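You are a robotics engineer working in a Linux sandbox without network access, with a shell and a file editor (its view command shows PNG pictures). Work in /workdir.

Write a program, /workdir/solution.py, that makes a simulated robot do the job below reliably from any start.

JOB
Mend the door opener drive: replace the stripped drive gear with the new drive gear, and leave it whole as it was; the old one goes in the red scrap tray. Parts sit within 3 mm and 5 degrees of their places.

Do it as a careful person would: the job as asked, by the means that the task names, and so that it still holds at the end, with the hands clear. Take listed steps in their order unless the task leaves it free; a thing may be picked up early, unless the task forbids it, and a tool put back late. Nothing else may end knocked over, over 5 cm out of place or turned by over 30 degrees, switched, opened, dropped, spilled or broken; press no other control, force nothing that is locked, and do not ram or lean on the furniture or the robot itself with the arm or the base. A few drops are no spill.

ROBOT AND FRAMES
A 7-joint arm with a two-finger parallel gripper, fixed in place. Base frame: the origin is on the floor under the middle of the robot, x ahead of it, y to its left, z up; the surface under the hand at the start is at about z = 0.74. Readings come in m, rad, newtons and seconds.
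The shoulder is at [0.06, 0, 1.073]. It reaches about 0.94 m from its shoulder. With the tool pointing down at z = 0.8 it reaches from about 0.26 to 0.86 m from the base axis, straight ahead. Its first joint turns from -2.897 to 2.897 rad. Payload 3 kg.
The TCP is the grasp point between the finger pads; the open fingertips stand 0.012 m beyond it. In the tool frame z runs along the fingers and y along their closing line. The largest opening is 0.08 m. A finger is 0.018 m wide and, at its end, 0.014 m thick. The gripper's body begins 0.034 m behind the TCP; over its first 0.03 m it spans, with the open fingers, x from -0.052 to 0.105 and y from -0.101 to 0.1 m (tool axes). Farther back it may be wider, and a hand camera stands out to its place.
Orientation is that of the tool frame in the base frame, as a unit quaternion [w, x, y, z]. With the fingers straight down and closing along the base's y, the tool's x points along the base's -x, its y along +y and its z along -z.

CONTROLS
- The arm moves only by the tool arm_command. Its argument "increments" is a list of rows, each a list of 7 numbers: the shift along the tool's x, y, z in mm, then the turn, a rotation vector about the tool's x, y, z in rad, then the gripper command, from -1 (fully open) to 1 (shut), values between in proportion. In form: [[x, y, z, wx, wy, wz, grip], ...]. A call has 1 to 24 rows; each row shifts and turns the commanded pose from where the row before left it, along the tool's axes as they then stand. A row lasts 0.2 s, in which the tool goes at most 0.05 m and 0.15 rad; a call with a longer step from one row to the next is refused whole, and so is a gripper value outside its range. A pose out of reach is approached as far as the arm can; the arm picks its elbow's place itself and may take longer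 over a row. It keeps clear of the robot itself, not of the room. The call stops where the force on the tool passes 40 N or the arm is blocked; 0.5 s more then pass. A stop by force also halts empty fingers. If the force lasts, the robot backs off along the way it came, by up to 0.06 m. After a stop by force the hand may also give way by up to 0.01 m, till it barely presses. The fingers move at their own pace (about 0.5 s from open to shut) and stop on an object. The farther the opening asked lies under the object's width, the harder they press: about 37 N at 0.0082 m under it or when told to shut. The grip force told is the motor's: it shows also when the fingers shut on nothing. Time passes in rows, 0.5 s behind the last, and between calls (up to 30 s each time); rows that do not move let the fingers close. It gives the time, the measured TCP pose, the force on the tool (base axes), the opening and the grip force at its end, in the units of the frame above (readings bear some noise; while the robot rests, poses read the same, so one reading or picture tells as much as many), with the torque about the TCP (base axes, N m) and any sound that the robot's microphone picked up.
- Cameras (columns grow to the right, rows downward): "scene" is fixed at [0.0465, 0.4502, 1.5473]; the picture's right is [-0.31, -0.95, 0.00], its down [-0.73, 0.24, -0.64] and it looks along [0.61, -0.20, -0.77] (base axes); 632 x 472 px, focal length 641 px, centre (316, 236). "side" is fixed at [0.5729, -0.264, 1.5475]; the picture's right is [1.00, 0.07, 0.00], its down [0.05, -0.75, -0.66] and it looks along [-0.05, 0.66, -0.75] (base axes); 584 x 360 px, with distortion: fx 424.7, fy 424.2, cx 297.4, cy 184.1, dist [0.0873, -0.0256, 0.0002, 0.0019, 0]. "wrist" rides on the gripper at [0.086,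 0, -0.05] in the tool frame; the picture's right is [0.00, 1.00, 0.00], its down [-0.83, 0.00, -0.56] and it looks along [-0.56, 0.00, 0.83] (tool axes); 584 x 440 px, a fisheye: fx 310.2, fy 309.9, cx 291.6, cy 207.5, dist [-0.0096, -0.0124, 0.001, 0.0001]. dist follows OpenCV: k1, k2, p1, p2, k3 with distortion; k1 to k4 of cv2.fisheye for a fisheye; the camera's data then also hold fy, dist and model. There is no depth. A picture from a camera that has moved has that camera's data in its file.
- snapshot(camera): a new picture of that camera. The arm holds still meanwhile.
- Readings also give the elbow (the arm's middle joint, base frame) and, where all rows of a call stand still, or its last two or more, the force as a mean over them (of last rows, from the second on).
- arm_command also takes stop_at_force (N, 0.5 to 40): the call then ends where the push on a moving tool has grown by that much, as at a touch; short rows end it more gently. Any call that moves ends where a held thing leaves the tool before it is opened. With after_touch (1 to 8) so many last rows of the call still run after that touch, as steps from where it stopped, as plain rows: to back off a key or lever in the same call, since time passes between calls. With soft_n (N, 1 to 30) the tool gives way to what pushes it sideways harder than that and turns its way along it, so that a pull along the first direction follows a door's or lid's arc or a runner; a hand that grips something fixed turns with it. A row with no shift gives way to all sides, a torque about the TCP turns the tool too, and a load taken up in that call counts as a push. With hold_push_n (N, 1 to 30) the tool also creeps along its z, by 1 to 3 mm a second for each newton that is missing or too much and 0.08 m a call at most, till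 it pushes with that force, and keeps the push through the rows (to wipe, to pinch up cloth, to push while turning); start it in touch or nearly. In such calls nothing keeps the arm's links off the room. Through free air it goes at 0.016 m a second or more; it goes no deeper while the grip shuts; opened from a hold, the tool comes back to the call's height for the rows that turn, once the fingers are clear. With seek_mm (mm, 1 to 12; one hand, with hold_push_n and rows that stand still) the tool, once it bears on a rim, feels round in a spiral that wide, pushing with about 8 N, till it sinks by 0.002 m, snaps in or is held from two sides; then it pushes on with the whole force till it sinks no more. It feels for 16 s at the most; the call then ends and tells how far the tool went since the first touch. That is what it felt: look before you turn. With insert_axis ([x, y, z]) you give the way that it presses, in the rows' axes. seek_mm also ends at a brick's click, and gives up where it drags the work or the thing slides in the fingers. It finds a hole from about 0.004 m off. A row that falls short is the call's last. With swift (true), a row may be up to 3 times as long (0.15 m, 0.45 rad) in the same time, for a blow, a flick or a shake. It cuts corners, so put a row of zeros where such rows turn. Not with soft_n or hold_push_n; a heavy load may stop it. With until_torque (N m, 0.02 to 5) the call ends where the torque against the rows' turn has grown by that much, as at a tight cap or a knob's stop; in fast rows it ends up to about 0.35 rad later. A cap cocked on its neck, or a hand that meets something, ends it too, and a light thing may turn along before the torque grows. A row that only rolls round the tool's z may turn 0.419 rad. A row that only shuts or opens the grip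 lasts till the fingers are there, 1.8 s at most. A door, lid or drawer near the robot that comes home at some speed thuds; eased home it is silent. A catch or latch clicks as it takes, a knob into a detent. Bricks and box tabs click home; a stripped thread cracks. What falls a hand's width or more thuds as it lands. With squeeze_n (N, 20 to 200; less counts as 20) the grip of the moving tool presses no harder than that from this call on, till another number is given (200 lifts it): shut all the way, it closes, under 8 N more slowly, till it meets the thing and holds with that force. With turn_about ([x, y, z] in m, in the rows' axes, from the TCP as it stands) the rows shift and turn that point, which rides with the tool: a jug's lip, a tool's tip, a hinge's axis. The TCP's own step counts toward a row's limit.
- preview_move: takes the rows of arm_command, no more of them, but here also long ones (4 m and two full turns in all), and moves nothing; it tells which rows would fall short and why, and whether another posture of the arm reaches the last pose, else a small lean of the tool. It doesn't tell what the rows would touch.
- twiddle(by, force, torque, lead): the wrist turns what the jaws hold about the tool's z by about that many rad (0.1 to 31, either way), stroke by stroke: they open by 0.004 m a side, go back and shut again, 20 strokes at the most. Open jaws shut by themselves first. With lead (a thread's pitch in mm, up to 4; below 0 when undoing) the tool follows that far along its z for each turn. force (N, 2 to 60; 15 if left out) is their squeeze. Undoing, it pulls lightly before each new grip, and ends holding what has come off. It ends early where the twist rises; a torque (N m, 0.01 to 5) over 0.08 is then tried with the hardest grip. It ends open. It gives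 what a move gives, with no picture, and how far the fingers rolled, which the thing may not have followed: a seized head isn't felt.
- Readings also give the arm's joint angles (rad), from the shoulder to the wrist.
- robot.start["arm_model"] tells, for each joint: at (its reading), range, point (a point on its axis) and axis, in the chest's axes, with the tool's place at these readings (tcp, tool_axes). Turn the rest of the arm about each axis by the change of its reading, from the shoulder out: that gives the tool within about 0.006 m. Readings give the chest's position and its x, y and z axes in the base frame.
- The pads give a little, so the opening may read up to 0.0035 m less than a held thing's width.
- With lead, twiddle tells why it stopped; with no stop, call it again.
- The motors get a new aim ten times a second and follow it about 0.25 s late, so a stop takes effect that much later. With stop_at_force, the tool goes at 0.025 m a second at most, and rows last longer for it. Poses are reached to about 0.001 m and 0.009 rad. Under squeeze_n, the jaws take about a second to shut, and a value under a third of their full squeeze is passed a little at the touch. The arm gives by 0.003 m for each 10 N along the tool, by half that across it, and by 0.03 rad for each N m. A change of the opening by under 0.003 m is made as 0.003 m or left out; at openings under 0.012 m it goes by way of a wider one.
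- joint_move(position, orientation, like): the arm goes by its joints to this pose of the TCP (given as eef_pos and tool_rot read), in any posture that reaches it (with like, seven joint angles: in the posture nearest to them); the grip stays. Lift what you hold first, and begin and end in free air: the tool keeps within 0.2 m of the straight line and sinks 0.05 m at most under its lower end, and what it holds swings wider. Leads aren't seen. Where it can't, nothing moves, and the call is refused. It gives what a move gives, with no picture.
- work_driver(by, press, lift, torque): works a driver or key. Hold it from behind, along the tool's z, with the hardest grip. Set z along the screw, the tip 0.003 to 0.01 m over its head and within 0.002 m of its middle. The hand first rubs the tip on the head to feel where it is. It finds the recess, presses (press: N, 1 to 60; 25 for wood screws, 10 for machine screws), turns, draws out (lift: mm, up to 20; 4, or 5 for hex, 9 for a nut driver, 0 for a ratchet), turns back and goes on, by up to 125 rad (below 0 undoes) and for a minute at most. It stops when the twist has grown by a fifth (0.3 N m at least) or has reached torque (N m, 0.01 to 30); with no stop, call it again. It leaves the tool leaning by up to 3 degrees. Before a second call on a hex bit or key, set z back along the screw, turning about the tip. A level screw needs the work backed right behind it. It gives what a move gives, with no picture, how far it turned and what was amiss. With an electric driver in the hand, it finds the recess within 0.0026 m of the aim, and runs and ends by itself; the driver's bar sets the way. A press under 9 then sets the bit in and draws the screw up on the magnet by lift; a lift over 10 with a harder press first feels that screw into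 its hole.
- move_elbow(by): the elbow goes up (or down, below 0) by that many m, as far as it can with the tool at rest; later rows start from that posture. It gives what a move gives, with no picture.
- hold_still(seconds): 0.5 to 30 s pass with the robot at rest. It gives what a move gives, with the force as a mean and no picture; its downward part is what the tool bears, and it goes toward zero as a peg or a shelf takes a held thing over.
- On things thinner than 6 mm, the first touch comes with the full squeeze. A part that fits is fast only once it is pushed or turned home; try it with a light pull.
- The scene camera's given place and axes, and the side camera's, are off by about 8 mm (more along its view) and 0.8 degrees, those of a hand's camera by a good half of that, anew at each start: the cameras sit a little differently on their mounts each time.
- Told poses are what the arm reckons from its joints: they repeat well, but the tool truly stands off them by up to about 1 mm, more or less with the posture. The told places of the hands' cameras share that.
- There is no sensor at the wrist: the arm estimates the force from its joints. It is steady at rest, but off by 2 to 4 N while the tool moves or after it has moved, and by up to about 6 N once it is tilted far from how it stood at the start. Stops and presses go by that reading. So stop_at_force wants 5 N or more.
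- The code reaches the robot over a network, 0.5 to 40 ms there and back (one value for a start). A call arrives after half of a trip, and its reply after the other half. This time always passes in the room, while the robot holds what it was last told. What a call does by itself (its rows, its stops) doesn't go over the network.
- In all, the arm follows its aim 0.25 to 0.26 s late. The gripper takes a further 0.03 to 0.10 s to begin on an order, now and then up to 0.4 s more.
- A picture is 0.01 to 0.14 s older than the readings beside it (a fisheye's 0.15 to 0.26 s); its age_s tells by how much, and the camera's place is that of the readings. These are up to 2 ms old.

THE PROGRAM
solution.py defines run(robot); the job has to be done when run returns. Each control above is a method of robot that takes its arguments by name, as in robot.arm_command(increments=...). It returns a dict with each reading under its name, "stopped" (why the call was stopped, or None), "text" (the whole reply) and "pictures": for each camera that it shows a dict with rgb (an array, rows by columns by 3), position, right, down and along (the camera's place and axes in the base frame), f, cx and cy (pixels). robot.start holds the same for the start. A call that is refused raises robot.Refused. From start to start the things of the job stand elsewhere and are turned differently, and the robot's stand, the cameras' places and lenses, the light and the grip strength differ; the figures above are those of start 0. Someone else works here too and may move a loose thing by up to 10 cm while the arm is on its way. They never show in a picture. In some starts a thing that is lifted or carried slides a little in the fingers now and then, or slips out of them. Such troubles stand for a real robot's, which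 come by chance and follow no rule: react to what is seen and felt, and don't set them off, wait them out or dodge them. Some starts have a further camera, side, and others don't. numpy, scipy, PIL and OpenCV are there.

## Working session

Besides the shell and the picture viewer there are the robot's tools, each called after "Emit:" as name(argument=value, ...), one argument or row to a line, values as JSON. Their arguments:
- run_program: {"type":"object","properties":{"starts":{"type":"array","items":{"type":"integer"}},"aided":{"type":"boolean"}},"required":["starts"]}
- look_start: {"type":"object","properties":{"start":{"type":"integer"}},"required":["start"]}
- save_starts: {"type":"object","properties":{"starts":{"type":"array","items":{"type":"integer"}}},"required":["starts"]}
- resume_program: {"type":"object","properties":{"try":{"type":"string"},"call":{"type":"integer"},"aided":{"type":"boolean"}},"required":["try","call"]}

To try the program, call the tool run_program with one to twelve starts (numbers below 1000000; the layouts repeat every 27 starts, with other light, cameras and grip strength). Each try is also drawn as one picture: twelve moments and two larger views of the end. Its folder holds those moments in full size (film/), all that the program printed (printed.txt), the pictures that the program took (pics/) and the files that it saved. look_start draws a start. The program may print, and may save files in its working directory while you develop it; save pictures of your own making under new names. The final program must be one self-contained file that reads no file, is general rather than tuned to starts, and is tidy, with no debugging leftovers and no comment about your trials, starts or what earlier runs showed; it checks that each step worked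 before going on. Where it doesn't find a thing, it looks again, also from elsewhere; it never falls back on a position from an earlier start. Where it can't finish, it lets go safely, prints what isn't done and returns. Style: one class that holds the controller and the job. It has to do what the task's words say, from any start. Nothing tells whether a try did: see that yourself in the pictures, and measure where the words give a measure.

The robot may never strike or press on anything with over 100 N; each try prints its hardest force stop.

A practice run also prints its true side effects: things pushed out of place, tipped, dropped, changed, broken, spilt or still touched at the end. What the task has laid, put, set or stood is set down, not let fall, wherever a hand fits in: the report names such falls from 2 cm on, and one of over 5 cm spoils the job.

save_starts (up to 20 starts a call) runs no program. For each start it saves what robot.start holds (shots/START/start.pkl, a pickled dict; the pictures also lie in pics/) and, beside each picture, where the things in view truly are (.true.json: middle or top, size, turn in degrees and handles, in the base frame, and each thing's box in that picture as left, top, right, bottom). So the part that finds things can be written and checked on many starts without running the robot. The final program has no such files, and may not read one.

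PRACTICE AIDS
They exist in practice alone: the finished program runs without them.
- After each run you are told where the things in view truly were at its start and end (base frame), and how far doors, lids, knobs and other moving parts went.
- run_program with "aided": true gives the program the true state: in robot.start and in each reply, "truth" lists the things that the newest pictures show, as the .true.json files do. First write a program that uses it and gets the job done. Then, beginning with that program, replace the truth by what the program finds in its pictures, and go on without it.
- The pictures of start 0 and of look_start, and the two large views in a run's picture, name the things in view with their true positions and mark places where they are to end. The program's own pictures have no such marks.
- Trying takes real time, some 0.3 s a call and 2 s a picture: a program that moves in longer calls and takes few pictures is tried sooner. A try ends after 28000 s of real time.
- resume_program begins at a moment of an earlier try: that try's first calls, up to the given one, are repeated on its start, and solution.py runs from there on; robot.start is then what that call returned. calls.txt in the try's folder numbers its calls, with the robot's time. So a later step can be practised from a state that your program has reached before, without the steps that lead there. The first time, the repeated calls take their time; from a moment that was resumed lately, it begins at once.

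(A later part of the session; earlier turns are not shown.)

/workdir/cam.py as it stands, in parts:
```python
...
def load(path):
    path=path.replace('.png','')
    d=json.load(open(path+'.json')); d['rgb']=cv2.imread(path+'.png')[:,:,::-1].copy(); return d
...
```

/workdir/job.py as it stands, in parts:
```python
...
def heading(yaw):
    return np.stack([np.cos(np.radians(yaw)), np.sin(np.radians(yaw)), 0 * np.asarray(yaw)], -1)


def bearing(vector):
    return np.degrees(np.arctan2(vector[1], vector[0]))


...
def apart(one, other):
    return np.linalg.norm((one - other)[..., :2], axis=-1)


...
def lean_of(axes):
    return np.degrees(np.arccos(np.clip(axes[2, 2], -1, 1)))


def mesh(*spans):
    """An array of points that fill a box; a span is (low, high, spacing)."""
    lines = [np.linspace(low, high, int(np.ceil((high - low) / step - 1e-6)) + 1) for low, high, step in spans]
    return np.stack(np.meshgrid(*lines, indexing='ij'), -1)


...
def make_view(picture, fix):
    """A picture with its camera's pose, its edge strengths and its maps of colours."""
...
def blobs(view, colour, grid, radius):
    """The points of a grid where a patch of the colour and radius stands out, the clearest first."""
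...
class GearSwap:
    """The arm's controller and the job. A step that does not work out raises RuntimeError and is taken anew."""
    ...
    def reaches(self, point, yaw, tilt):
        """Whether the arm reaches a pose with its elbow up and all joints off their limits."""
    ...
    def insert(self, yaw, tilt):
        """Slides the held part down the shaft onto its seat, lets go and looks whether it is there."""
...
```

```bash
cd /workdir && sed -n 800,1300p job.py
```

```text
            raise RuntimeError(f'the fingers did not close on the {part.name}')
        sideways = (point - self.tcp) @ self.tool[:, 1]
        self.held = Record(part=part, foot=(place.foot - self.tcp) @ self.tool - NORTH * sideways,
                           axes=self.tool.T @ place.axes)
        if part.mounted:
            self.grip_lines.setdefault(part.seat, (self.tcp + self.tool @ self.held.foot) * FLAT)
            self.draw_off()
        else:
            self.nudge(UP * 0.012, stride=0.004)

    def draw_off(self):
        """Pulls the held part straight up and off the shaft."""
        part, (point, yaw, tilt) = self.held.part, self.pose
        clear = point + UP * (SHAFT_TOP + 0.018 - self.held_foot()[2])
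        part.mounted = False
        if not self.follow(self.between(self.pose, (point + UP * 0.02, yaw, tilt), 0.002)
                           + self.between((point + UP * 0.02, yaw, tilt), (clear, yaw, tilt), 0.008)):
            self.let_go(2 * part.hub + 0.012)
            raise RuntimeError(f'the {part.name} sticks on the shaft')

    def held_foot(self):
        return self.tcp + self.tool @ self.held.foot

    def let_go(self, gap):
        """Opens the fingers and lifts the hand clear."""
        self.held = None
        self.set_jaws(gap)
        near_shaft = apart(self.tcp, self.shaft) < 0.03
        self.nudge(UP * (max(0.912 - self.tcp[2], 0.02) if near_shaft else HOVER), stride=0.01)

    def check_hold(self, view):
        """Measures how far the held part has slid down in the fingers, and allows for it."""
        held = self.held
        guess = Record(foot=self.held_foot() - UP * 0.006, axes=self.tool @ held.axes, support=0)
        place = fit([view], held.part, guess, [UP * 0.009], 0.0005)
        slide = self.held_foot()[2] - place.foot[2]
        if place.score > 0.15 and slide > 0.002:
            held.foot = held.foot - slide * self.tool[2]
        return place.score > 0.15 and slide < 0.008

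    def release_pose(self, spot, support, yaw, tilt):
        """The pose at which the held part has its middle over a spot, and it or the hand touches the support."""
        held, tool = self.held, attitude(yaw, tilt)
        middle = tool @ (held.foot + held.axes[:, 2] * held.part.height / 2)
        return (spot - middle) * FLAT + UP * (support - (self.bulk() @ tool[2]).min()), yaw, tilt

    def free_spots(self, part, near):
        """Places on the open table, well off its edges and off other things, the handiest first."""
        free = self.free & (self.relief(part) < TABLE + 0.001)
        space, inland = (cv2.distanceTransform(chart.astype(np.uint8), cv2.DIST_L2, 5) * CELL
                         for chart in (free, self.table))
        cost = apart(self.grid, near) + apart(self.grid, self.shaft) + 3 * np.maximum(0.2 - inland, 0)
        cost += 4 * np.maximum(part.radius + 0.06 - space, 0)
        chosen = (slice(None, None, 8),) * 2
        usable = ((space > part.radius + 0.025) & (inland > 0.07) & (self.layout[..., 0] < 0))[chosen]
        return self.grid[chosen][usable][np.argsort(cost[chosen][usable])]

    def put_down(self, stances):
        """Stands the held part on a free spot. stances(spot) gives (yaw, tilt) pairs at which the hand has to fit
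        there: the first to let go, the others to take the part again."""
        part, reliefs = self.held.part, self.reliefs()
        points = hand_points(self.reading['opening'] + 0.018)
        for spot in self.free_spots(part, self.tcp):
            first, *others = stances(spot)
            pose = self.release_pose(spot, TABLE, *first)
            poses = [pose] + [(spot + UP * (TABLE + part.grip + 0.004), *other) for other in others]
            if all(self.room(reliefs, points, each) > 0.01 and self.reaches(*each) for each in poses):
                self.travel((pose[0] + UP * 0.04, *pose[1:]))
                return self.set_down(pose, TABLE)
        raise RuntimeError(f'there is no room to put the {part.name} down')

    def set_down(self, pose, support):
        """Lowers the held part until it touches, lets go and looks how it stands."""
        part, (point, yaw, tilt) = self.held.part, pose
        self.move((point + UP * 0.018, yaw, tilt), stop_at_force=6)
        self.move((point - UP * 0.005, yaw, tilt), 0.003, stop_at_force=6)
        if self.tcp[2] > point[2] + 0.016:
            self.free[apart(self.grid, point) < 0.04] = False
            self.nudge(UP * 0.02, stride=0.005)
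            raise RuntimeError(f'something is in the way of the {part.name}')
        axes = self.tool @ self.held.axes
        spot = self.last_seen = self.held_foot() + axes[:, 2] * part.height / 2
        self.let_go(self.reading['opening'] + 0.018)
        if lean_of(axes) < 15:
            part.place = resting(part, turned(bearing(axes[:, 0])), spot, support)
            self.confirm(part, self.look())
        elif not self.inspect(part, resting(part, axes, spot, support)):
            raise RuntimeError(f'the {part.name} did not stay where it was put')

    def park(self, yaw=None):
        """Puts the held part on the table as it is."""
        stance = (self.pose[1] if yaw is None else yaw, self.pose[2])
        self.put_down(lambda spot: [stance] if yaw is not None else [(self.azimuth(spot) + 95, stance[1])])

    def stand_up(self, part):
        """Turns a fallen part towards upright by as much as the hand can lean between taking it and letting go."""
        axis = part.place.axes[:, 2]

        def swing(yaw, tilt):
            lean = np.degrees(np.arctan2(axis @ heading(yaw), axis[2]))
            leans = (180, -180) if abs(lean) > 160 else (lean,)
            left, goal = min((abs(each + goal - tilt), goal) for each in leans
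                             for goal in [np.clip(tilt - each, min(TILTS), max(TILTS))])
            return (left, goal) if left < 35 or abs(goal - tilt) >= 60 else (abs(lean), tilt)

        yaw, tilt, gap = self.any_grip(part, lambda yaw, tilt: swing(yaw, tilt)[0] / 15 + abs(tilt) / 200)
        self.approach(part, yaw, tilt, gap)
        self.grasp(part, yaw, tilt)
        tilts = swing(yaw, tilt)[1], min(TILTS), max(TILTS)
        self.put_down(lambda spot: [(self.azimuth(spot) + 95, each) for each in tilts])

    # ------------------------------------------------------------------------------------------ steps of the job

    def take_off(self, part):
        yaw, tilt = self.shaft_grip(part)
        self.approach(part, yaw, tilt, 2 * part.hub + (0.01 if tilt else 0.018))
        self.grasp(part, yaw, tilt)

    def set_aside(self, part):
        """One move towards having a part stand on the table; True once it does."""
        if part.mounted:
            self.take_off(part)
            self.park(self.shaft_grip(part)[0])
        elif lean_of(part.place.axes) > 1:
            self.stand_up(part)
        elif part.place.support > TABLE:
            self.restage(part)
        else:
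            return True
        return False

    def restage(self, part):
        """Moves an upright part to where the hand can take it as it has to hold it on the shaft."""
        shaft_yaw, shaft_tilt = self.shaft_grip(part)
        if part is not self.new:
            yaw, tilt, gap = self.any_grip(part, lambda yaw, tilt: abs(tilt) / 20 + abs(wrap(yaw - shaft_yaw)) / 200)
            self.approach(part, yaw, tilt, gap)
            self.grasp(part, yaw, tilt)
            return self.put_down(lambda spot: [(self.azimuth(spot) + 95 if tilt else shaft_yaw, tilt), (shaft_yaw, 0)])

        def release_yaw(yaw, spot):
            return yaw + self.azimuth(spot) + 105 - self.keyed_yaw()

        def awkwardness(yaw, tilt):
            off = wrap(release_yaw(yaw, part.place.foot) - self.azimuth(part.place.foot), -150)
            usual = (45, 110) if tilt == 0 else (90, 40)
            return abs(tilt) / 40 + (abs(off - usual[0]) / usual[1]) ** 4

        yaw, tilt, gap = self.any_grip(part, awkwardness)
        self.approach(part, yaw, tilt, gap)
        if awkwardness(yaw, tilt) > 3:
            self.grasp(part, yaw, tilt)
            return self.park()
        self.grasp(part, yaw, tilt)
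        self.put_down(lambda spot: [(release_yaw(yaw, spot), tilt), (self.azimuth(spot) + 105, shaft_tilt)])

    def keyed_yaw(self):
        """The yaw at which to take the new gear so that its keyway will meet the key."""
        return self.keyway - KEY_YAW + GEAR_YAW

    def scrap(self, part):
        """One move towards having a part lie in the scrap tray; True once it does."""
        if part.mounted:
            self.take_off(part)
        elif np.all(abs((middle_of(part, part.place) - self.tray.middle) @ self.tray.axes[:, :2]) < TRAY_HALF - 0.02):
            return True
        else:
            yaw, tilt, gap = self.any_grip(part, lambda yaw, tilt: abs(tilt) / 20)
            self.approach(part, yaw, tilt, gap)
            self.grasp(part, yaw, tilt)
        by = self.shaft + self.drive @ [0.11, -0.1, 0.85] if (self.tcp - self.shaft) @ self.drive[:, 0] < 0.1 else None
        for _ in range(4):
            pose, middle = self.tray_pose(), self.tray.middle
            self.travel((pose[0] + UP * 0.08, *pose[1:]), by)
            self.find_tray([self.look()])
            by = None
            if apart(self.tray.middle, middle) < 0.008:
                self.set_down(pose, TRAY_FLOOR)
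                return False
        raise RuntimeError('the scrap tray does not stay in its place')

    def tray_pose(self):
        """The pose at which to let go over the tray: one with room for the hand and little turning."""
        reliefs, points = self.reliefs(), hand_points(self.reading['opening'] + 0.018)
        _, yaw, tilt = self.pose
        yaw, ranked = self.unwound(self.tcp, yaw), []
        for option in self.azimuth(self.tray.middle) + np.arange(-140, 200, 10):
            for lean in (tilt, tilt * 0.7, tilt * 0.4):
                pose = self.release_pose(self.tray.middle, TRAY_FLOOR, option, lean)
                room = self.room(reliefs, points, pose)
                if room > 0.005:
                    ranked.append((0.02 / room + abs(option - yaw) / 300 + abs(lean - tilt) / 6, pose))
        for _, pose in sorted(ranked, key=lambda entry: entry[0]):
            if self.reaches(*pose):
                return pose
        raise RuntimeError('the hand does not fit over the scrap tray')

    def mount(self, part):
        """One move towards having a part on its seat; True once it is."""
        shaft_yaw, tilt = self.shaft_grip(part)
        if part.mounted:
            if abs(part.place.foot[2] - part.seat) < 0.0025 and (part is not self.cap or self.snapped):
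                return True
            self.take_off(part)
            self.park(None if tilt else shaft_yaw)
            return False
        if not self.set_aside(part):
            return False
        if part is self.new:
            view = self.look_at(middle_of(part, part.place), 0.15)
            self.confirm(part, view)
            self.keyway = keyway_yaw(view, part)
            options = [(abs(off) / 10, self.keyed_yaw() + off, tilt) for off in (0, -6, 6)]
        else:
            options = [(abs(off) / 60, shaft_yaw + off, tilt) for off in range(-165, 181, 15)]
        grip = self.choose_grip(part, options)
        if not grip:
            self.restage(part)
            return False
        view = self.approach(part, *grip)
        if part is self.new:
            self.keyway = keyway_yaw(view, part)
            if abs(wrap(grip[0] - self.keyed_yaw())) > 10:
                raise RuntimeError('the keyway is not where it seemed to be')
        self.grasp(part, *grip[:2])
        if part is self.new:
            shaft_yaw += wrap(self.pose[1] - self.keyed_yaw())
        self.insert(shaft_yaw, tilt)
        return False

    def over_shaft(self, height, yaw, tilt):
        """The pose at which the held part is in line with the shaft, with its foot at this height."""
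        return self.grip_lines[self.held.part.seat] + UP * height - attitude(yaw, tilt) @ self.held.foot, yaw, tilt

    def insert(self, yaw, tilt):
        """Slides the held part down the shaft onto its seat, lets go and looks whether it is there."""
        part = self.held.part
        self.travel(self.over_shaft(SHAFT_TOP + 0.02, yaw, tilt))
        if not self.check_hold(self.look()):
            raise RuntimeError(f'the {part.name} has shifted in the fingers')
        self.move(self.over_shaft(SHAFT_TOP + 0.004, yaw, tilt), 0.005, stop_at_force=7)
        self.settle(self.over_shaft(SHAFT_TOP + 0.004, yaw, tilt))
        for twist in (0, 0, 0, 3, -6, 9, -12, 6):
            height = self.held_foot()[2]
            if height < part.seat + 0.002:
                break
            if twist and height > SHAFT_TOP - 0.003:
                self.follow([self.pose] * 3, hold_push_n=8, seek_mm=4, insert_axis=(-self.tool[2]).tolist())
            elif twist and part is self.new:
                self.nudge(UP * 0.001, twist)
            self.nudge(UP * (part.seat - 0.004 - self.held_foot()[2]), stride=0.003, stop_at_force=7)
        if self.held_foot()[2] > part.seat + 0.008:
            self.draw_off()
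            raise RuntimeError(f'the {part.name} does not go down the shaft')
        if part is self.cap:
            self.press_home()
        self.let_go(2 * part.hub + 0.012)
        part.mounted, part.place = True, resting(part, self.drive, self.shaft, part.seat)
        self.confirm(part, self.look())

    def press_home(self):
        """Presses the cap down until it snaps in; if that is not heard, a light pull tells whether it holds."""
        self.snapped = False
        for _ in range(12):
            self.nudge(self.force * FLAT * 0.0002 - UP * 0.0025)
            if self.snapped or self.force[2] > 33:
                break
        height = self.tcp[2]
        self.nudge(UP * (max(self.force[2], 0) / 2200 + (0 if self.snapped else 0.003)))
        self.snapped |= self.tcp[2] < height + 0.001 and self.force[2] < -3

    def persist(self, step, part):
        """Repeats the moves of a step until it is done, finding the part anew whenever it has been lost."""
        for _ in range(ATTEMPTS):
            try:
                if self.held:
                    self.park()
                if not part.place:
                    self.find(part)
                if step(part):
                    return
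            except (RuntimeError, self.robot.Refused) as trouble:
                print(f'Trying again: {trouble}.')
        raise RuntimeError(f'the {part.name} could not be brought to its place')

    def withdraw(self):
        """Puts down what the hand still holds and lifts it clear."""
        try:
            if self.held:
                self.park()
            self.nudge(UP * max(0.98 - self.tcp[2], 0), stride=0.02)
        except (RuntimeError, self.robot.Refused) as trouble:
            print(f'The hand could not be withdrawn: {trouble}.')

    def run(self):
        steps = [(self.set_aside, part, 'take off') for part in (self.cap, self.limit, self.collar)]
        steps += [(self.scrap, self.old, 'scrap')]
        steps += [(self.mount, part, 'fit') for part in (self.new, self.collar, self.limit, self.cap)]
        try:
            self.survey()
            while steps:
                self.persist(*steps[0][:2])
                steps.pop(0)
            print('The drive is mended and the stripped gear is in the scrap tray.')
        except (RuntimeError, LookupError, self.robot.Refused) as trouble:
            print(f'Stopped: {trouble}. Not done: ' + ', '.join(f'{verb} the {part.name}' for _, part, verb in steps))
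        self.withdraw()


def run(robot):
    GearSwap(robot).run()
```

```bash
cd /workdir && cat dev.py && cat solution.py | head -50 && ls runs runs/009_start2 shots/0 shots/0/pics && cat shots/0/pics/*scene.true.json | head -120
```

```text
import pickle, glob, time
from vis import *
np.set_printoptions(precision=2,suppress=True,linewidth=200)
KS=[3,4,11,17,18,21,23,26,1,2,5,6]
NAMES={'retainer cap':CAP,'limit gear':LIMIT,'shaft collar':COLLAR,'stripped drive gear':OLD,'new drive gear':NEW}
def logs(k): return pickle.load(open(f'runs/009_start{k}/log.pkl','rb'))
def overlay(view,part,foot,turn,size=270,gamma=.7):
    c=project(view,foot+turn[:,2]*part.height/2);half=np.hypot(part.radius,part.height/2)*1.35/np.linalg.norm(view.eye-foot)*view.picture['f'];k=size/2/half
    M=np.array([[k,0,size/2-k*c[0]],[0,k,size/2-k*c[1]]]);im=cv2.warpAffine(view.rgb[:,:,::-1].copy(),M,(size,size),flags=cv2.INTER_CUBIC)
    im=(255*(im/255.)**gamma).astype(np.uint8);sh=template(part,(view.eye-foot)@turn)
    for q in project(view,foot+sh.points@turn.T)@M[:,:2].T+M[:,2]: cv2.circle(im,(int(round(q[0])),int(round(q[1]))),1,(0,0,255),-1)
    return im
def grid(ims,cols):
    H=max(i.shape[0] for i in ims);W=max(i.shape[1] for i in ims);rows=(len(ims)+cols-1)//cols
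    M=np.zeros((rows*H,cols*W,3),np.uint8)
    for k,i in enumerate(ims): M[k//cols*H:k//cols*H+i.shape[0],k%cols*W:k%cols*W+i.shape[1]]=i
    return M
import sys; sys.path.insert(0,'/workdir')
import aided
from aided import *
def run(robot):
    out=open('out.txt','w');aided.print=lambda *a,**k:None
    j=Job(robot); j.jaw=0.
    def prev(p,H,t):
        R=att(H,t);H0,t0=j.angles();H0=azi(j.aim)+wrap(H0-azi(j.aim),-150);H=azi(p)+wrap(H-azi(p),-150);rows=[];q,Q=j.aim,j.aimR
        for a in np.linspace(0,1,5)[1:]:
            q2,Q2=j.aim+(p-j.aim)*a,att(H0+(H-H0)*a,t0+(t-t0)*a);rows.append([*map(float,Q.T@(q2-q)*1000),*map(float,Rot.from_matrix(Q.T@Q2).as_rotvec()),0.]);q,Q=q2,Q2
        return robot.preview_move(increments=rows)
    P=np.array([.33,.46,.83]);az=azi(P)
    for t,rel in ((0,0),(-15,90),(-25,90),(-35,90),(40,100),(50,100),(58,100),(65,100)):
        j.travel(P,az+rel,t);j.move(P-UP*.1,az+rel,t,step=.004,stop_at_force=6,rest=0)
        print('tilt',t,'tcp height',round(j.p[2]-.74,4),np.round(j.angles(),1),j.state['force'],j.state['torque'],file=out);j.move(P,az+rel,t)
    first=True
    for r,rel,t in ((.45,180,40),(.45,160,40),(.45,140,52),(.45,0,40),(.45,0,-25),(.6,180,40),(.6,150,52),(.6,0,52),(.6,-130,40),(.6,-110,0),(.6,200,0),(.7,40,40),(.7,80,40),(.82,0,0),(.82,0,-20),(.88,180,40),(.25,0,0),(.2,0,20)):
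        p=np.array([.06,0,.80])+r*hd(75);j.travel(np.array([.06,0,.95])+.5*hd(75),75+45,0)
        pr=prev(p,75+rel,t)
        if first: print(pr,file=out);first=False
        j.move(p+UP*.1,75+rel,t);j.move(p,75+rel,t)
        print(r,rel,t,'| real',np.round(np.linalg.norm(j.p-p)*1000,1),np.round(np.degrees(Rot.from_matrix(j.R@att(75+rel,t).T).magnitude()),1),j.state['joint angles'],'|',pr['text'][:150].replace('\n',' '),file=out)
        j.aim,j.aimR=j.p,j.R
    out.close()
runs:
003_start0
004_start0
005_start0
006_start0
007_start0
008_start0
009_start1
009_start11
009_start17
009_start18
009_start2
009_start21
009_start23
009_start26
009_start3
009_start4
009_start5
009_start6
010_start0

runs/009_start2:
calls.txt
film
film.png
log.pkl
pics
printed.txt
solution.py

shots/0:
pics
start.pkl

shots/0/pics:
000_scene.json
000_scene.png
000_scene.true.json
000_side.json
000_side.png
000_side.true.json
000_wrist.json
000_wrist.png
000_wrist.true.json
{"time_s": 0.0, "things": [{"name": "new drive gear", "centre": [0.52, 0.56, 0.756], "size": [0.063, 0.063, 0.033], "yaw": 30.0, "tilt": 0, "foot_top_z": [0.74, 0.773], "box": [97, 345, 150, 395]}, {"name": "shaft collar", "centre": [0.495, 0.325, 0.831], "size": [0.021, 0.021, 0.016], "yaw": -45.0, "tilt": 0, "foot_top_z": [0.823, 0.839], "box": [288, 314, 302, 319]}, {"name": "limit gear", "centre": [0.495, 0.325, 0.849], "size": [0.033, 0.033, 0.02], "yaw": -45.0, "tilt": 0, "foot_top_z": [0.839, 0.859], "box": [280, 294, 309, 317]}, {"name": "retainer cap", "centre": [0.495, 0.325, 0.869], "size": [0.023, 0.023, 0.017], "yaw": -45.0, "tilt": 0, "foot_top_z": [0.861, 0.878], "box": [285, 281, 303, 303]}, {"name": "stripped drive gear", "centre": [0.495, 0.325, 0.806], "size": [0.063, 0.063, 0.033], "yaw": -135.0, "tilt":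 0, "foot_top_z": [0.79, 0.823], "box": [270, 303, 319, 346]}, {"name": "red scrap tray", "top": [0.688, 0.13, 0.744], "size": [0.12, 0.11], "yaw": -54.0}]}
```

View /workdir/start0/pics/000_scene.png

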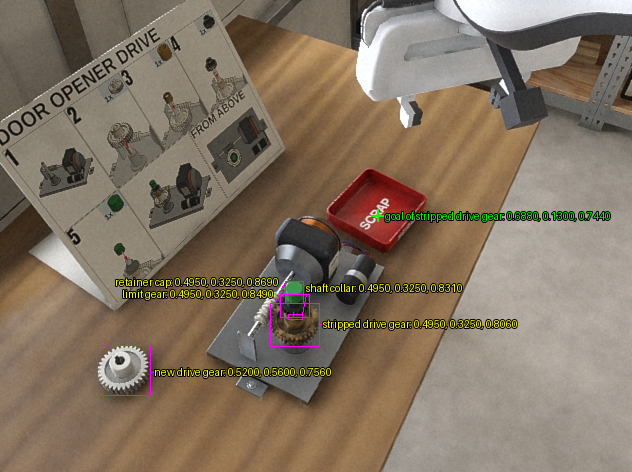

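View /workdir/start0/pics/000_wrist.png

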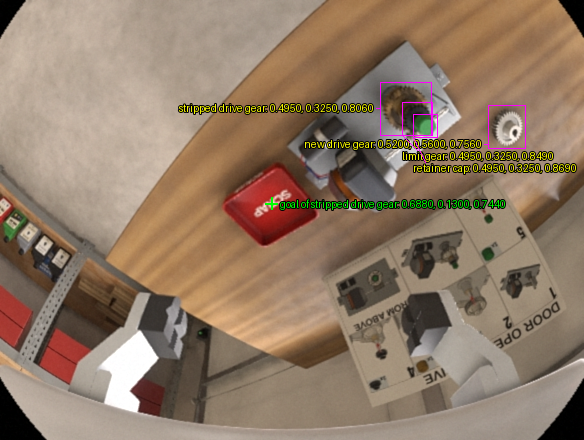

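```bash
cd /workdir && cat > o1.py <<'E'
import pickle, json, time
import numpy as np
from job import *
np.set_printoptions(precision=3,suppress=True,linewidth=200)
class Fake:
    class Refused(Exception): pass
    def __init__(s,k): s.start=pickle.load(open(f'shots/{k}/start.pkl','rb'))
r=Fake(0); print({k:(v if k not in('pictures','text') else '...') for k,v in r.start.items()})
j=GearSwap(r)
print(j.shoulder,j.pose, j.tool)
t=time.time()
for rr,rel,tl in ((.45,180,40),(.45,160,40),(.45,140,52),(.45,0,40),(.45,0,-25),(.6,180,40),(.6,150,52),(.6,0,52),(.6,-130,40),(.6,-110,0),(.6,200,0),(.7,40,40),(.7,80,40),(.82,0,0),(.82,0,-20),(.88,180,40),(.25,0,0),(.2,0,20),(.5,0,0),(.78,0,0)):
    p=np.array([.06,0,.80])+rr*heading(75)
    print(rr,rel,tl,j.reaches(p,75+rel,tl))
print(time.time()-t)
E
python o1.py; cat runs/010_start0/out.txt | cut -c1-170; head -c 1500 runs/009_start2/calls.txt
```

```text
{'stopped': None, 'text': '...', 'clock': 0.0, 'eef_pos': [0.4735, 0.165, 1.1488], 'tool_rot': [0.0, 0.0, 1.0, 0.0], 'force': [0.0, 0.0, 0.0], 'torque': [0.0, 0.0, 0.0], 'opening': 0.0799, 'grip_force': 0.1, 'joint angles': [0.353, -0.358, 0.024, 2.248, 0.009, 1.251, 0.372], 'elbow': [0.0279, -0.0099, 1.398], 'chest position': [0.0, 0.0, 1.073], 'chest axes': [[1.0, 0.0, 0.0], [0.0, 1.0, 0.0], [0.0, 0.0, 1.0]], 'pictures': '...', 'arm_model': {'at': [0.35186, -0.35779, 0.02443, 2.24781, 0.0089, 1.25105, 0.37193], 'range': [[-2.86234, 2.86234], [-1.72788, 1.72788], [-2.86234, 2.86234], [0.10472, 3.03687], [-2.86234, 2.86234], [-0.57596, 3.12414], [-3.64774, 2.07694]], 'point': [[0.06, 0.0, 0.0], [0.06, 0.0, 0.0], [-0.0439, -0.0381, 0.296], [0.0279, -0.0096, 0.3249], [0.3914, 0.1329, 0.2827], [0.3914, 0.1329, 0.2827], [0.4735, 0.1649, 0.1757]], 'axis': [[0.0, 0.0, 1.0], [-0.3447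, 0.9387, 0.0], [-0.3288, -0.1207, 0.9367], [-0.366, 0.9306, -0.0085], [0.8846, 0.345, -0.3139], [-0.3634, 0.9316, 0.0], [0.0004, 0.0001, -1.0]], 'slides': [False, False, False, False, False, False, False], 'tcp': [0.4735, 0.1649, 0.0757], 'tool_axes': [[-1.0, 0.0, -0.0004], [0.0, 1.0, 0.0001], [0.0004, 0.0001, -1.0]]}}
[0.06  0.    1.073] (array([0.473, 0.165, 1.149]), np.float64(0.0), np.float64(0.0)) [[-1.  0.  0.]
 [ 0.  1.  0.]
 [ 0.  0. -1.]]
0.45 180 40 False
0.45 160 40 False
0.45 140 52 False
0.45 0 40 True
0.45 0 -25 False
0.6 180 40 False
0.6 150 52 False
0.6 0 52 True
0.6 -130 40 True
0.6 -110 0 False
0.6 200 0 False
0.7 40 40 False
0.7 80 40 True
0.82 0 0 False
0.82 0 -20 True
0.88 180 40 True
0.25 0 0 False
0.2 0 20 False
0.5 0 0 True
0.78 0 0 True
0.0239565372467041
tilt 0 tcp height 0.0125 [59.3  0.1] [-1.0, -0.3, 0.3] [0.01, 0.07, -0.09]
tilt -15 tcp height 0.0145 [149.6 -15. ] [0.7, -1.9, 1.5] [0.14, 0.19, -0.06]
tilt -25 tcp height 0.0151 [149.6 -25. ] [-0.1, -1.1, 1.5] [-0.06, 0.09, 0.16]
tilt -35 tcp height 0.0152 [149.6 -35. ] [0.7, -2.1, 0.9] [-0.05, 0.21, 0.09]
tilt 40 tcp height 0.0154 [159.6  40. ] [-1.4, -0.8, 1.2] [0.07, -0.02, -0.2]
tilt 50 tcp height 0.0148 [159.6  50. ] [-1.9, 0.4, 0.3] [-0.03, 0.01, -0.27]
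tilt 58 tcp height 0.0203 [159.6  58. ] [-0.1, -0.1, 1.4] [-0.03, 0.19, -0.35]
tilt 65 tcp height 0.0283 [159.6  65. ] [-2.5, -1.7, 1.8] [0.02, 0.11, -0.25]
{'stopped': None, 'text': 'every row is in reach', 'every row is in reach': '', 'pictures': {}}
0.45 180 40 | real 0.9 0.2 [0.248, 0.531, 0.881, 2.517, -2.777, 0.442, -0.784] | every row is in reach
0.45 160 40 | real 0.6 0.3 [-1.121, -0.408, 2.512, 2.449, -2.749, 0.274, 0.136] | every row is in reach
0.45 140 52 | real 0.3 0.1 [0.384, 0.6, 0.998, 2.623, -2.224, 1.157, -0.536] | every row is in reach
0.45 0 40 | real 1.1 0.4 [0.595, 0.757, 0.749, 1.983, -0.456, 1.363, 0.346] | every row is in reach
0.45 0 -25 | real 99.0 0.5 [0.143, 0.01, 1.216, 2.813, 0.236, -0.11, -0.188] | every row is in reach
0.6 180 40 | real 0.7 0.4 [-1.56, -0.707, 2.794, 2.304, -0.321, -0.576, -2.723] | every row is in reach
0.6 150 52 | real 0.7 0.4 [-1.103, -0.737, 2.442, 2.037, -2.26, 0.248, -0.072] | every row is in reach
0.6 0 52 | real 0.7 0.4 [-1.559, -1.396, 2.419, 0.689, 0.585, 2.124, -0.208] | every row is in reach
0.6 -130 40 | real 0.3 0.5 [-1.093, -0.815, 2.267, 2.094, 1.845, 1.021, 0.897] | every row is in reach
0.6 -110 0 | real 0.9 0.3 [-0.923, -0.937, 2.182, 1.939, 1.045, 0.867, 1.286] | every row is in reach
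0.6 200 0 | real 2.6 1.3 [-1.543, -0.602, 2.864, 2.005, 0.265, 0.572, -3.641] | every row is in reach
0.7 40 40 | real 16.2 2.6 [-1.576, -1.401, 2.639, 0.506, 0.105, 1.812, -0.696] | would fall short: row 4 (row 4: the arm is stretched; short by 0.01 m and 0.035 rad; no c
0.7 80 40 | real 0.9 0.1 [-1.114, -1.222, 2.293, 1.311, 0.162, 1.1, -1.279] | every row is in reach
0.82 0 0 | real 16.0 1.9 [-1.688, -1.415, 2.641, 0.503, 0.52, 1.283, -0.136] | would fall short: row 4 (row 4: the arm is stretched; short by 0.017 m and 0.035 rad; no cl
0.82 0 -20 | real 2.5 0.4 [-1.421, -1.243, 2.475, 1.105, 0.906, 0.695, -0.396] | every row is in reach
0.88 180 40 | real 0.5 0.3 [-1.67, -1.342, 2.876, 0.887, 0.546, 0.262, -3.428] | every row is in reach
0.25 0 0 | real 23.1 4.1 [-0.152, -0.286, 1.833, 2.971, 1.258, 0.295, -0.935] | every row is in reach
0.2 0 20 | real 100.0 0.3 [0.497, -0.948, 1.08, 3.032, 0.778, 1.281, -0.6] | every row is in reach
1 2.9 s arm_command
2 3.6 s arm_command
3 3.7 s snapshot
4 6.6 s arm_command
5 7.3 s arm_command
6 7.3 s snapshot
7 10.0 s arm_command
8 10.7 s arm_command
9 10.8 s snapshot
10 13.9 s arm_command
11 14.8 s arm_command
12 15.5 s arm_command
13 15.5 s snapshot
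14 16.2 s arm_command
15 21.5 s arm_command
16 22.6 s arm_command
17 23.6 s arm_command
18 24.3 s arm_command
19 24.3 s snapshot
20 25.0 s arm_command
21 27.1 s arm_command
22 27.8 s arm_command
23 27.8 s snapshot
24 28.9 s arm_command
25 29.7 s arm_command
26 29.7 s snapshot
27 30.6 s arm_command
28 35.1 s arm_command
29 35.8 s arm_command
30 35.8 s snapshot
31 36.8 s arm_command
32 37.7 s arm_command
33 38.6 s arm_command
34 38.6 s snapshot
35 39.5 s arm_command
36 40.4 s arm_command
37 41.3 s arm_command
38 42.2 s arm_command
39 45.1 s arm_command
40 45.9 s arm_command
41 45.9 s snapshot
42 46.8 s arm_command
43 46.8 s snapshot
44 49.7 s arm_command
45 51.2 s arm_command
46 51.2 s snapshot
47 52.0 s arm_command
48 54.1 s arm_command
49 56.0 s arm_command
50 56.0 s snapshot
51 59.1 s arm_command
52 60.0 s arm_command
53 61.7 s arm_command
54 61.8 s snapshot
55 63.5 s arm_command
56 65.6 s arm_command
57 66.5 s arm_command
58 67.2 s arm_command
59 67.2 s snapshot
60 68.1 s arm_command
61 71.0 s arm_command
62 72.0 s arm_command
63 72.0 s snapshot
64 74.9 s arm_command
65 76.4 s arm_command
66 76.4 s snapshot
67 77.3 s arm_command
68 79.6 s arm_command
69 81.5 s arm_command
70 81.6 s snapshot
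71 84.7 s arm_command
72 85.6
```

```bash
cd /workdir && cat > tracer.py <<'E'
"""Development wrapper: runs job.py and writes trace.txt and log.pkl into the run's folder."""
import pickle, time, traceback, functools, importlib
import numpy as np
import job
np.set_printoptions(precision=4,suppress=True,linewidth=200)
def fmt(a):
    if isinstance(a,job.Record):
        if hasattr(a,'name'): return a.name
        if hasattr(a,'foot') and hasattr(a,'support'):
            return f"P({np.round(a.foot,4)} lean {job.lean_of(a.axes):.0f} brg {job.bearing(a.axes[:,2]):.0f} sup {a.support:.3f} sc {getattr(a,'score',-9):.2f})"
        if hasattr(a,'picture'): return f"view{a.picture.get('no')}"
        if hasattr(a,'middle'): return f"tray({a.middle} {job.bearing(a.axes[:,0]):.0f} {a.score:.2f})"
        return 'rec'
    if isinstance(a,(list,tuple)): return '('+', '.join(fmt(x) for x in a[:6])+')'
    if isinstance(a,np.ndarray): return str(np.round(a,4)) if a.size<=6 else 'arr'
    if isinstance(a,(float,np.floating)): return f'{a:.4g}'
    if callable(a): return getattr(a,'__name__','fn')
    return str(a)[:40]
METHODS='survey find_drive calibrate find_tray sightings inspect on_shaft find confirm choose_grip approach grasp draw_off let_go check_hold put_down set_down park stand_up take_off set_aside restage scrap tray_pose mount insert press_home persist withdraw look_at travel'.split()
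def run(robot,hook=None):
    out=open('trace.txt','w',buffering=1); log=[]; depth=[0]; n=[0]; stack=[]
    def say(s): out.write('  '*depth[0]+s+'\n')
    class Proxy:
        start=robot.start; Refused=robot.Refused
        def __getattr__(s,name):
            def call(**kw):
                r=getattr(robot,name)(**kw); n[0]+=1
                if name=='snapshot':
                    for c,p in r['pictures'].items():
                        p['no']=n[0]
                        log.append(dict(no=n[0],cam=c,pic=p,tag='/'.join(stack),p=r['eef_pos'],rot=r['tool_rot'],opening=r['opening'],truth=r.get('truth'),fix=j.fix.copy(),shaft=j.shaft.copy(),yaw=j.drive_yaw))
                    say(f'#{n[0]} snap')
                else:
                    o={k:v for k,v in kw.items() if k not in('increments','squeeze_n')}
                    say(f"#{n[0]} t={r['clock']:.0f} {name[:3]} {len(kw.get('increments',[]))}r {o or ''} -> {r['eef_pos']} F{r['force']} o{r['opening']} {r['stopped'] or ''} {r.get('heard') or ''}")
                    if 'heard' in r['text'] and not r.get('heard'): say('HEARD? '+str(list(r))+r['text'][-200:])
                return r
            return call
    def wrapm(name,f,method=True):
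        @functools.wraps(f)
        def g(*a,**k):
            say(f"> {name}({', '.join(fmt(x) for x in a[method:])})"); depth[0]+=1; stack.append(name); t=time.process_time()
            try: r=f(*a,**k)
            except Exception as e:
                depth[0]-=1; stack.pop(); say(f'! {name}: {e!r}'); raise
            depth[0]-=1; stack.pop()
            if r is not None: say(f'< {name} = {fmt(r)}'+(f' [{time.process_time()-t:.1f}s]' if time.process_time()-t>1 else ''))
            return r
        return g
    importlib.reload(job)
    for m in METHODS+getattr(job,'EXTRA',[]):
        if hasattr(job.GearSwap,m): setattr(job.GearSwap,m,wrapm(m,getattr(job.GearSwap,m)))
    for m in 'identify keyway_yaw plate_yaw tray_in'.split(): setattr(job,m,wrapm(m,getattr(job,m),False))
    fit0=job.fit
    def fit(*a,**k):
        r=fit0(*a,**k)
        if stack and stack[-1] in('confirm','check_hold','find_drive','seated'): say('fit '+fmt(r))
        return r
    job.fit=fit
    job.print=lambda *a:(say('PRINT '+' '.join(map(str,a))),print(*a))
    j=job.GearSwap(Proxy())
    try:
        (hook or (lambda j:j.run()))(j)
    except Exception:
        say(traceback.format_exc()); print(traceback.format_exc()[-600:])
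    finally:
        say(f'cpu {time.process_time():.0f}')
        pickle.dump(log,open('log.pkl','wb'))
        pickle.dump({k:v for k,v in j.__dict__.items() if k not in('robot','grid','layout')},open('state.pkl','wb'))
E
cat > solution.py <<'E'
import sys; sys.path.insert(0,'/workdir')
import tracer
def run(robot): tracer.run(robot)
E
cat > o2.py <<'E'
import pickle, json, time
import numpy as np
from job import *
np.set_printoptions(precision=3,suppress=True,linewidth=200)
class Fake:
    class Refused(Exception): pass
    def __init__(s,k): s.start=pickle.load(open(f'shots/{k}/start.pkl','rb'))
for k in range(40):
    r=Fake(k); j=GearSwap(r)
    tr={t['name']:t for c in('scene','wrist') for t in json.load(open(f'shots/{k}/pics/000_{c}.true.json'))['things']}
    grid = mesh((0, 1, 0.003), (-0.9, 0.9, 0.003), (j.cap.seat + 0.009,) * 2 + (1,))[:, :, 0]
    c=np.array(tr['retainer cap']['centre']) if 'retainer cap' in tr else np.zeros(3)
    print(k,c[:2],tr.get('retainer cap',{}).get('yaw'),[(cam,[int(apart(s,c)*1000) for s in blobs(make_view(r.start['pictures'][cam],j.fix),'green',grid,j.cap.radius)[:4]]) for cam in('scene','wrist')])
E
python o2.py
```

```text
0 [0.495 0.325] -45.0 [('scene', [7, 310, 256, 272]), ('wrist', [4, 277, 755, 676])]
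1 [0.53  0.502] -45.0 [('scene', [3, 226, 191, 790]), ('wrist', [13, 920, 184, 854])]
2 [0.495 0.396] -45.0 [('scene', [18, 190, 134, 309]), ('wrist', [3, 696, 621, 89])]
3 [0.672 0.431] -45.0 [('scene', [8, 191, 111, 222]), ('wrist', [13, 169, 638, 566])]
4 [0.495 0.467] -45.0 [('scene', [16, 206, 156, 200]), ('wrist', [8, 167, 766, 690])]
5 [0.46  0.361] -45.0 [('scene', [32, 259, 188, 195]), ('wrist', [4, 218, 558, 484])]
6 [0.601 0.431] -45.0 [('scene', [10, 320, 247, 108]), ('wrist', [9, 782, 293, 708])]
7 [0.495 0.467] -45.0 [('scene', [23, 22, 251, 614]), ('wrist', [6, 206, 913, 836])]
8 [0.566 0.396] -45.0 [('scene', [25, 246, 195, 103]), ('wrist', [6, 231, 594, 609])]
9 [0.495 0.325] -45.0 [('scene', [2, 255, 518, 224]), ('wrist', [4, 865, 795, 158])]
10 [0.53  0.431] -45.0 [('scene', [18, 242, 509, 160]), ('wrist', [10, 876, 242, 121])]
11 [0.566 0.396] -45.0 [('scene', [12, 225, 202, 138]), ('wrist', [6, 211, 564, 497])]
12 [0.495 0.467] -45.0 [('scene', [16, 212, 152, 283]), ('wrist', [10, 557, 192, 486])]
13 [0.601 0.431] -45.0 [('scene', [20, 223, 136, 165]), ('wrist', [17, 205, 671, 602])]
14 [0.566 0.396] -45.0 [('scene', [16, 228, 174, 218]), ('wrist', [12, 860, 793, 173])]
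15 [0.53  0.502] -45.0 [('scene', [11, 198, 129, 316]), ('wrist', [13, 796, 168, 519])]
16 [0.566 0.467] -45.0 [('scene', [7, 299, 246, 203]), ('wrist', [580, 9, 523, 215])]
17 [0.46  0.431] -45.0 [('scene', [186, 5, 124, 216]), ('wrist', [4, 185, 578, 517])]
18 [ 0.58 -0.02] -90.0 [('scene', [2, 281, 134, 190]), ('wrist', [7, 273, 239, 78])]
19 [0.566 0.467] -45.0 [('scene', [2, 163, 73, 193]), ('wrist', [6, 19, 637, 579])]
20 [0.566 0.396] -45.0 [('scene', [33, 179, 123, 318]), ('wrist', [2, 203, 510, 442])]
21 [0.46  0.431] -45.0 [('scene', [6, 258, 196, 317]), ('wrist', [8, 231, 602, 534])]
22 [0.495 0.467] -45.0 [('scene', [14, 219, 166, 300]), ('wrist', [1, 225, 631, 152])]
23 [0.495 0.396] -45.0 [('scene', [15, 311, 251, 325]), ('wrist', [752, 692, 241])]
24 [0.566 0.396] -45.0 [('scene', [12, 226, 150, 200]), ('wrist', [21, 922, 177, 853])]
25 [0.389 0.431] -45.0 [('scene', [20, 258, 196, 111]), ('wrist', [3, 301, 655, 671])]
26 [0.495 0.396] -45.0 [('scene', [21, 206, 163, 370]), ('wrist', [525, 14, 145, 466])]
27 [0.495 0.325] -45.0 [('scene', [7, 289, 232, 253]), ('wrist', [858, 794, 627, 261])]
28 [0.53  0.502] -45.0 [('scene', [6, 211, 292, 152]), ('wrist', [16, 568, 494, 158])]
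29 [0.495 0.396] -45.0 [('scene', [220, 26, 154, 235]), ('wrist', [10, 161, 650, 579])]
30 [0.672 0.431] -45.0 [('scene', [18, 162, 94, 181]), ('wrist', [867, 18, 816, 585])]
31 [0.495 0.467] -45.0 [('scene', [17, 184, 117, 194]), ('wrist', [8, 163, 778, 702])]
32 [0.46  0.361] -45.0 [('scene', [5, 202, 113, 184]), ('wrist', [14, 221, 475, 574])]
33 [0.601 0.431] -45.0 [('scene', [2, 304, 235, 109]), ('wrist', [26, 589, 295, 530])]
34 [0.495 0.467] -45.0 [('scene', [23, 237, 178, 270]), ('wrist', [928, 864, 242])]
35 [0.566 0.396] -45.0 [('scene', [25, 19, 223, 137]), ('wrist', [222, 13, 657, 639])]
36 [0.495 0.325] -45.0 [('scene', [10, 256, 233, 813]), ('wrist', [11, 872, 240, 804])]
37 [0.53  0.431] -45.0 [('scene', [9, 257, 202, 363]), ('wrist', [3, 233, 704, 622])]
38 [0.566 0.396] -45.0 [('scene', [5, 207, 118, 251]), ('wrist', [6, 219, 669, 651])]
39 [0.495 0.467] -45.0 [('scene', [28, 215, 163, 340]), ('wrist', [7, 212, 930, 857])]
```

Emit:
run_program(
  starts=[0],
  aided=true,
)

```text
start 0: the program ran to its end; ended at 4 s after 3 calls; force stops 0; side effects: none; picture: runs/011_start0/film.png
truly, at the start (base frame, m): new drive gear middle [0.52, 0.56, 0.756], turned 30.0 degrees; shaft collar middle [0.495, 0.325, 0.831], turned -45.0 degrees; limit gear middle [0.495, 0.325, 0.849], turned -45.0 degrees; retainer cap middle [0.495, 0.325, 0.869], turned -45.0 degrees; stripped drive gear middle [0.495, 0.325, 0.806], turned -135.0 degrees; red scrap tray top [0.688, 0.13, 0.744], turned -54.0 degrees
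truly, at the end (base frame, m): new drive gear middle [0.52, 0.56, 0.756], turned 30.0 degrees; shaft collar middle [0.495, 0.325, 0.831], turned -45.0 degrees; limit gear middle [0.495, 0.325, 0.849], turned -45.0 degrees; retainer cap middle [0.495, 0.325, 0.869], turned -45.0 degrees; stripped drive gear middle [0.495, 0.325, 0.806], turned -135.0 degrees; red scrap tray top [0.688, 0.13, 0.744], turned -54.0 degrees; leaflet middle [0.827, 0.455, 0.873], turned -52.0 degrees; scrap tray middle [0.688, 0.13, 0.754], turned -54.0 degrees
Stopped: 'eef_pos'. Not done: take off the retainer cap, take off the limit gear, take off the shaft collar, scrap the stripped drive gear, fit the new drive gear, fit the shaft collar, fit the limit gear, fit the retainer cap
```

```bash
cd /workdir && sed -i "s/p=r\['eef_pos'\],rot=r\['tool_rot'\],opening=r\['opening'\]/p=j.reading['eef_pos'],rot=j.reading['tool_rot'],opening=j.reading['opening']/" tracer.py && cat runs/011_start0/trace.txt
```

```text
> survey()
  > find_drive()
    > look_at([0.5  0.33 0.87], 0.3)
      > travel(([0.5093 0.337  1.089 ], 36.87, 20))
        #1 t=3 arm 12r  -> [0.5095, 0.3367, 1.0884] F[0.2, 0.2, 0.5] o0.0799  
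    ! look_at: KeyError('eef_pos')
  ! find_drive: KeyError('eef_pos')
! survey: KeyError('eef_pos')
PRINT Stopped: 'eef_pos'. Not done: take off the retainer cap, take off the limit gear, take off the shaft collar, scrap the stripped drive gear, fit the new drive gear, fit the shaft collar, fit the limit gear, fit the retainer cap
> withdraw()
  #3 t=4 arm 2r  -> [0.5094, 0.3367, 1.0885] F[0.2, 0.3, 0.4] o0.0799  
cpu 0
```

Emit:
run_program(
  starts=[0],
  aided=true,
)

```text
start 0: the program ran to its end; ended at 310 s after 162 calls; force stops 0; side effects: none; picture: runs/012_start0/film.png
truly, at the start (base frame, m): new drive gear middle [0.52, 0.56, 0.756], turned 30.0 degrees; shaft collar middle [0.495, 0.325, 0.831], turned -45.0 degrees; limit gear middle [0.495, 0.325, 0.849], turned -45.0 degrees; retainer cap middle [0.495, 0.325, 0.869], turned -45.0 degrees; stripped drive gear middle [0.495, 0.325, 0.806], turned -135.0 degrees; red scrap tray top [0.688, 0.13, 0.744], turned -54.0 degrees
truly, at the end (base frame, m): new drive gear middle [0.495, 0.325, 0.806], turned -135.0 degrees; limit gear middle [0.495, 0.325, 0.849], turned -45.0 degrees; retainer cap middle [0.495, 0.325, 0.869], turned -45.0 degrees; stripped drive gear middle [0.687, 0.132, 0.76], turned 56.0 degrees; red scrap tray top [0.688, 0.13, 0.744], turned -54.0 degrees; scrap tray middle [0.688, 0.13, 0.754], turned -54.0 degrees; leaflet middle [0.827, 0.455, 0.873], turned -52.0 degrees
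The drive is mended and the stripped gear is in the scrap tray.
```

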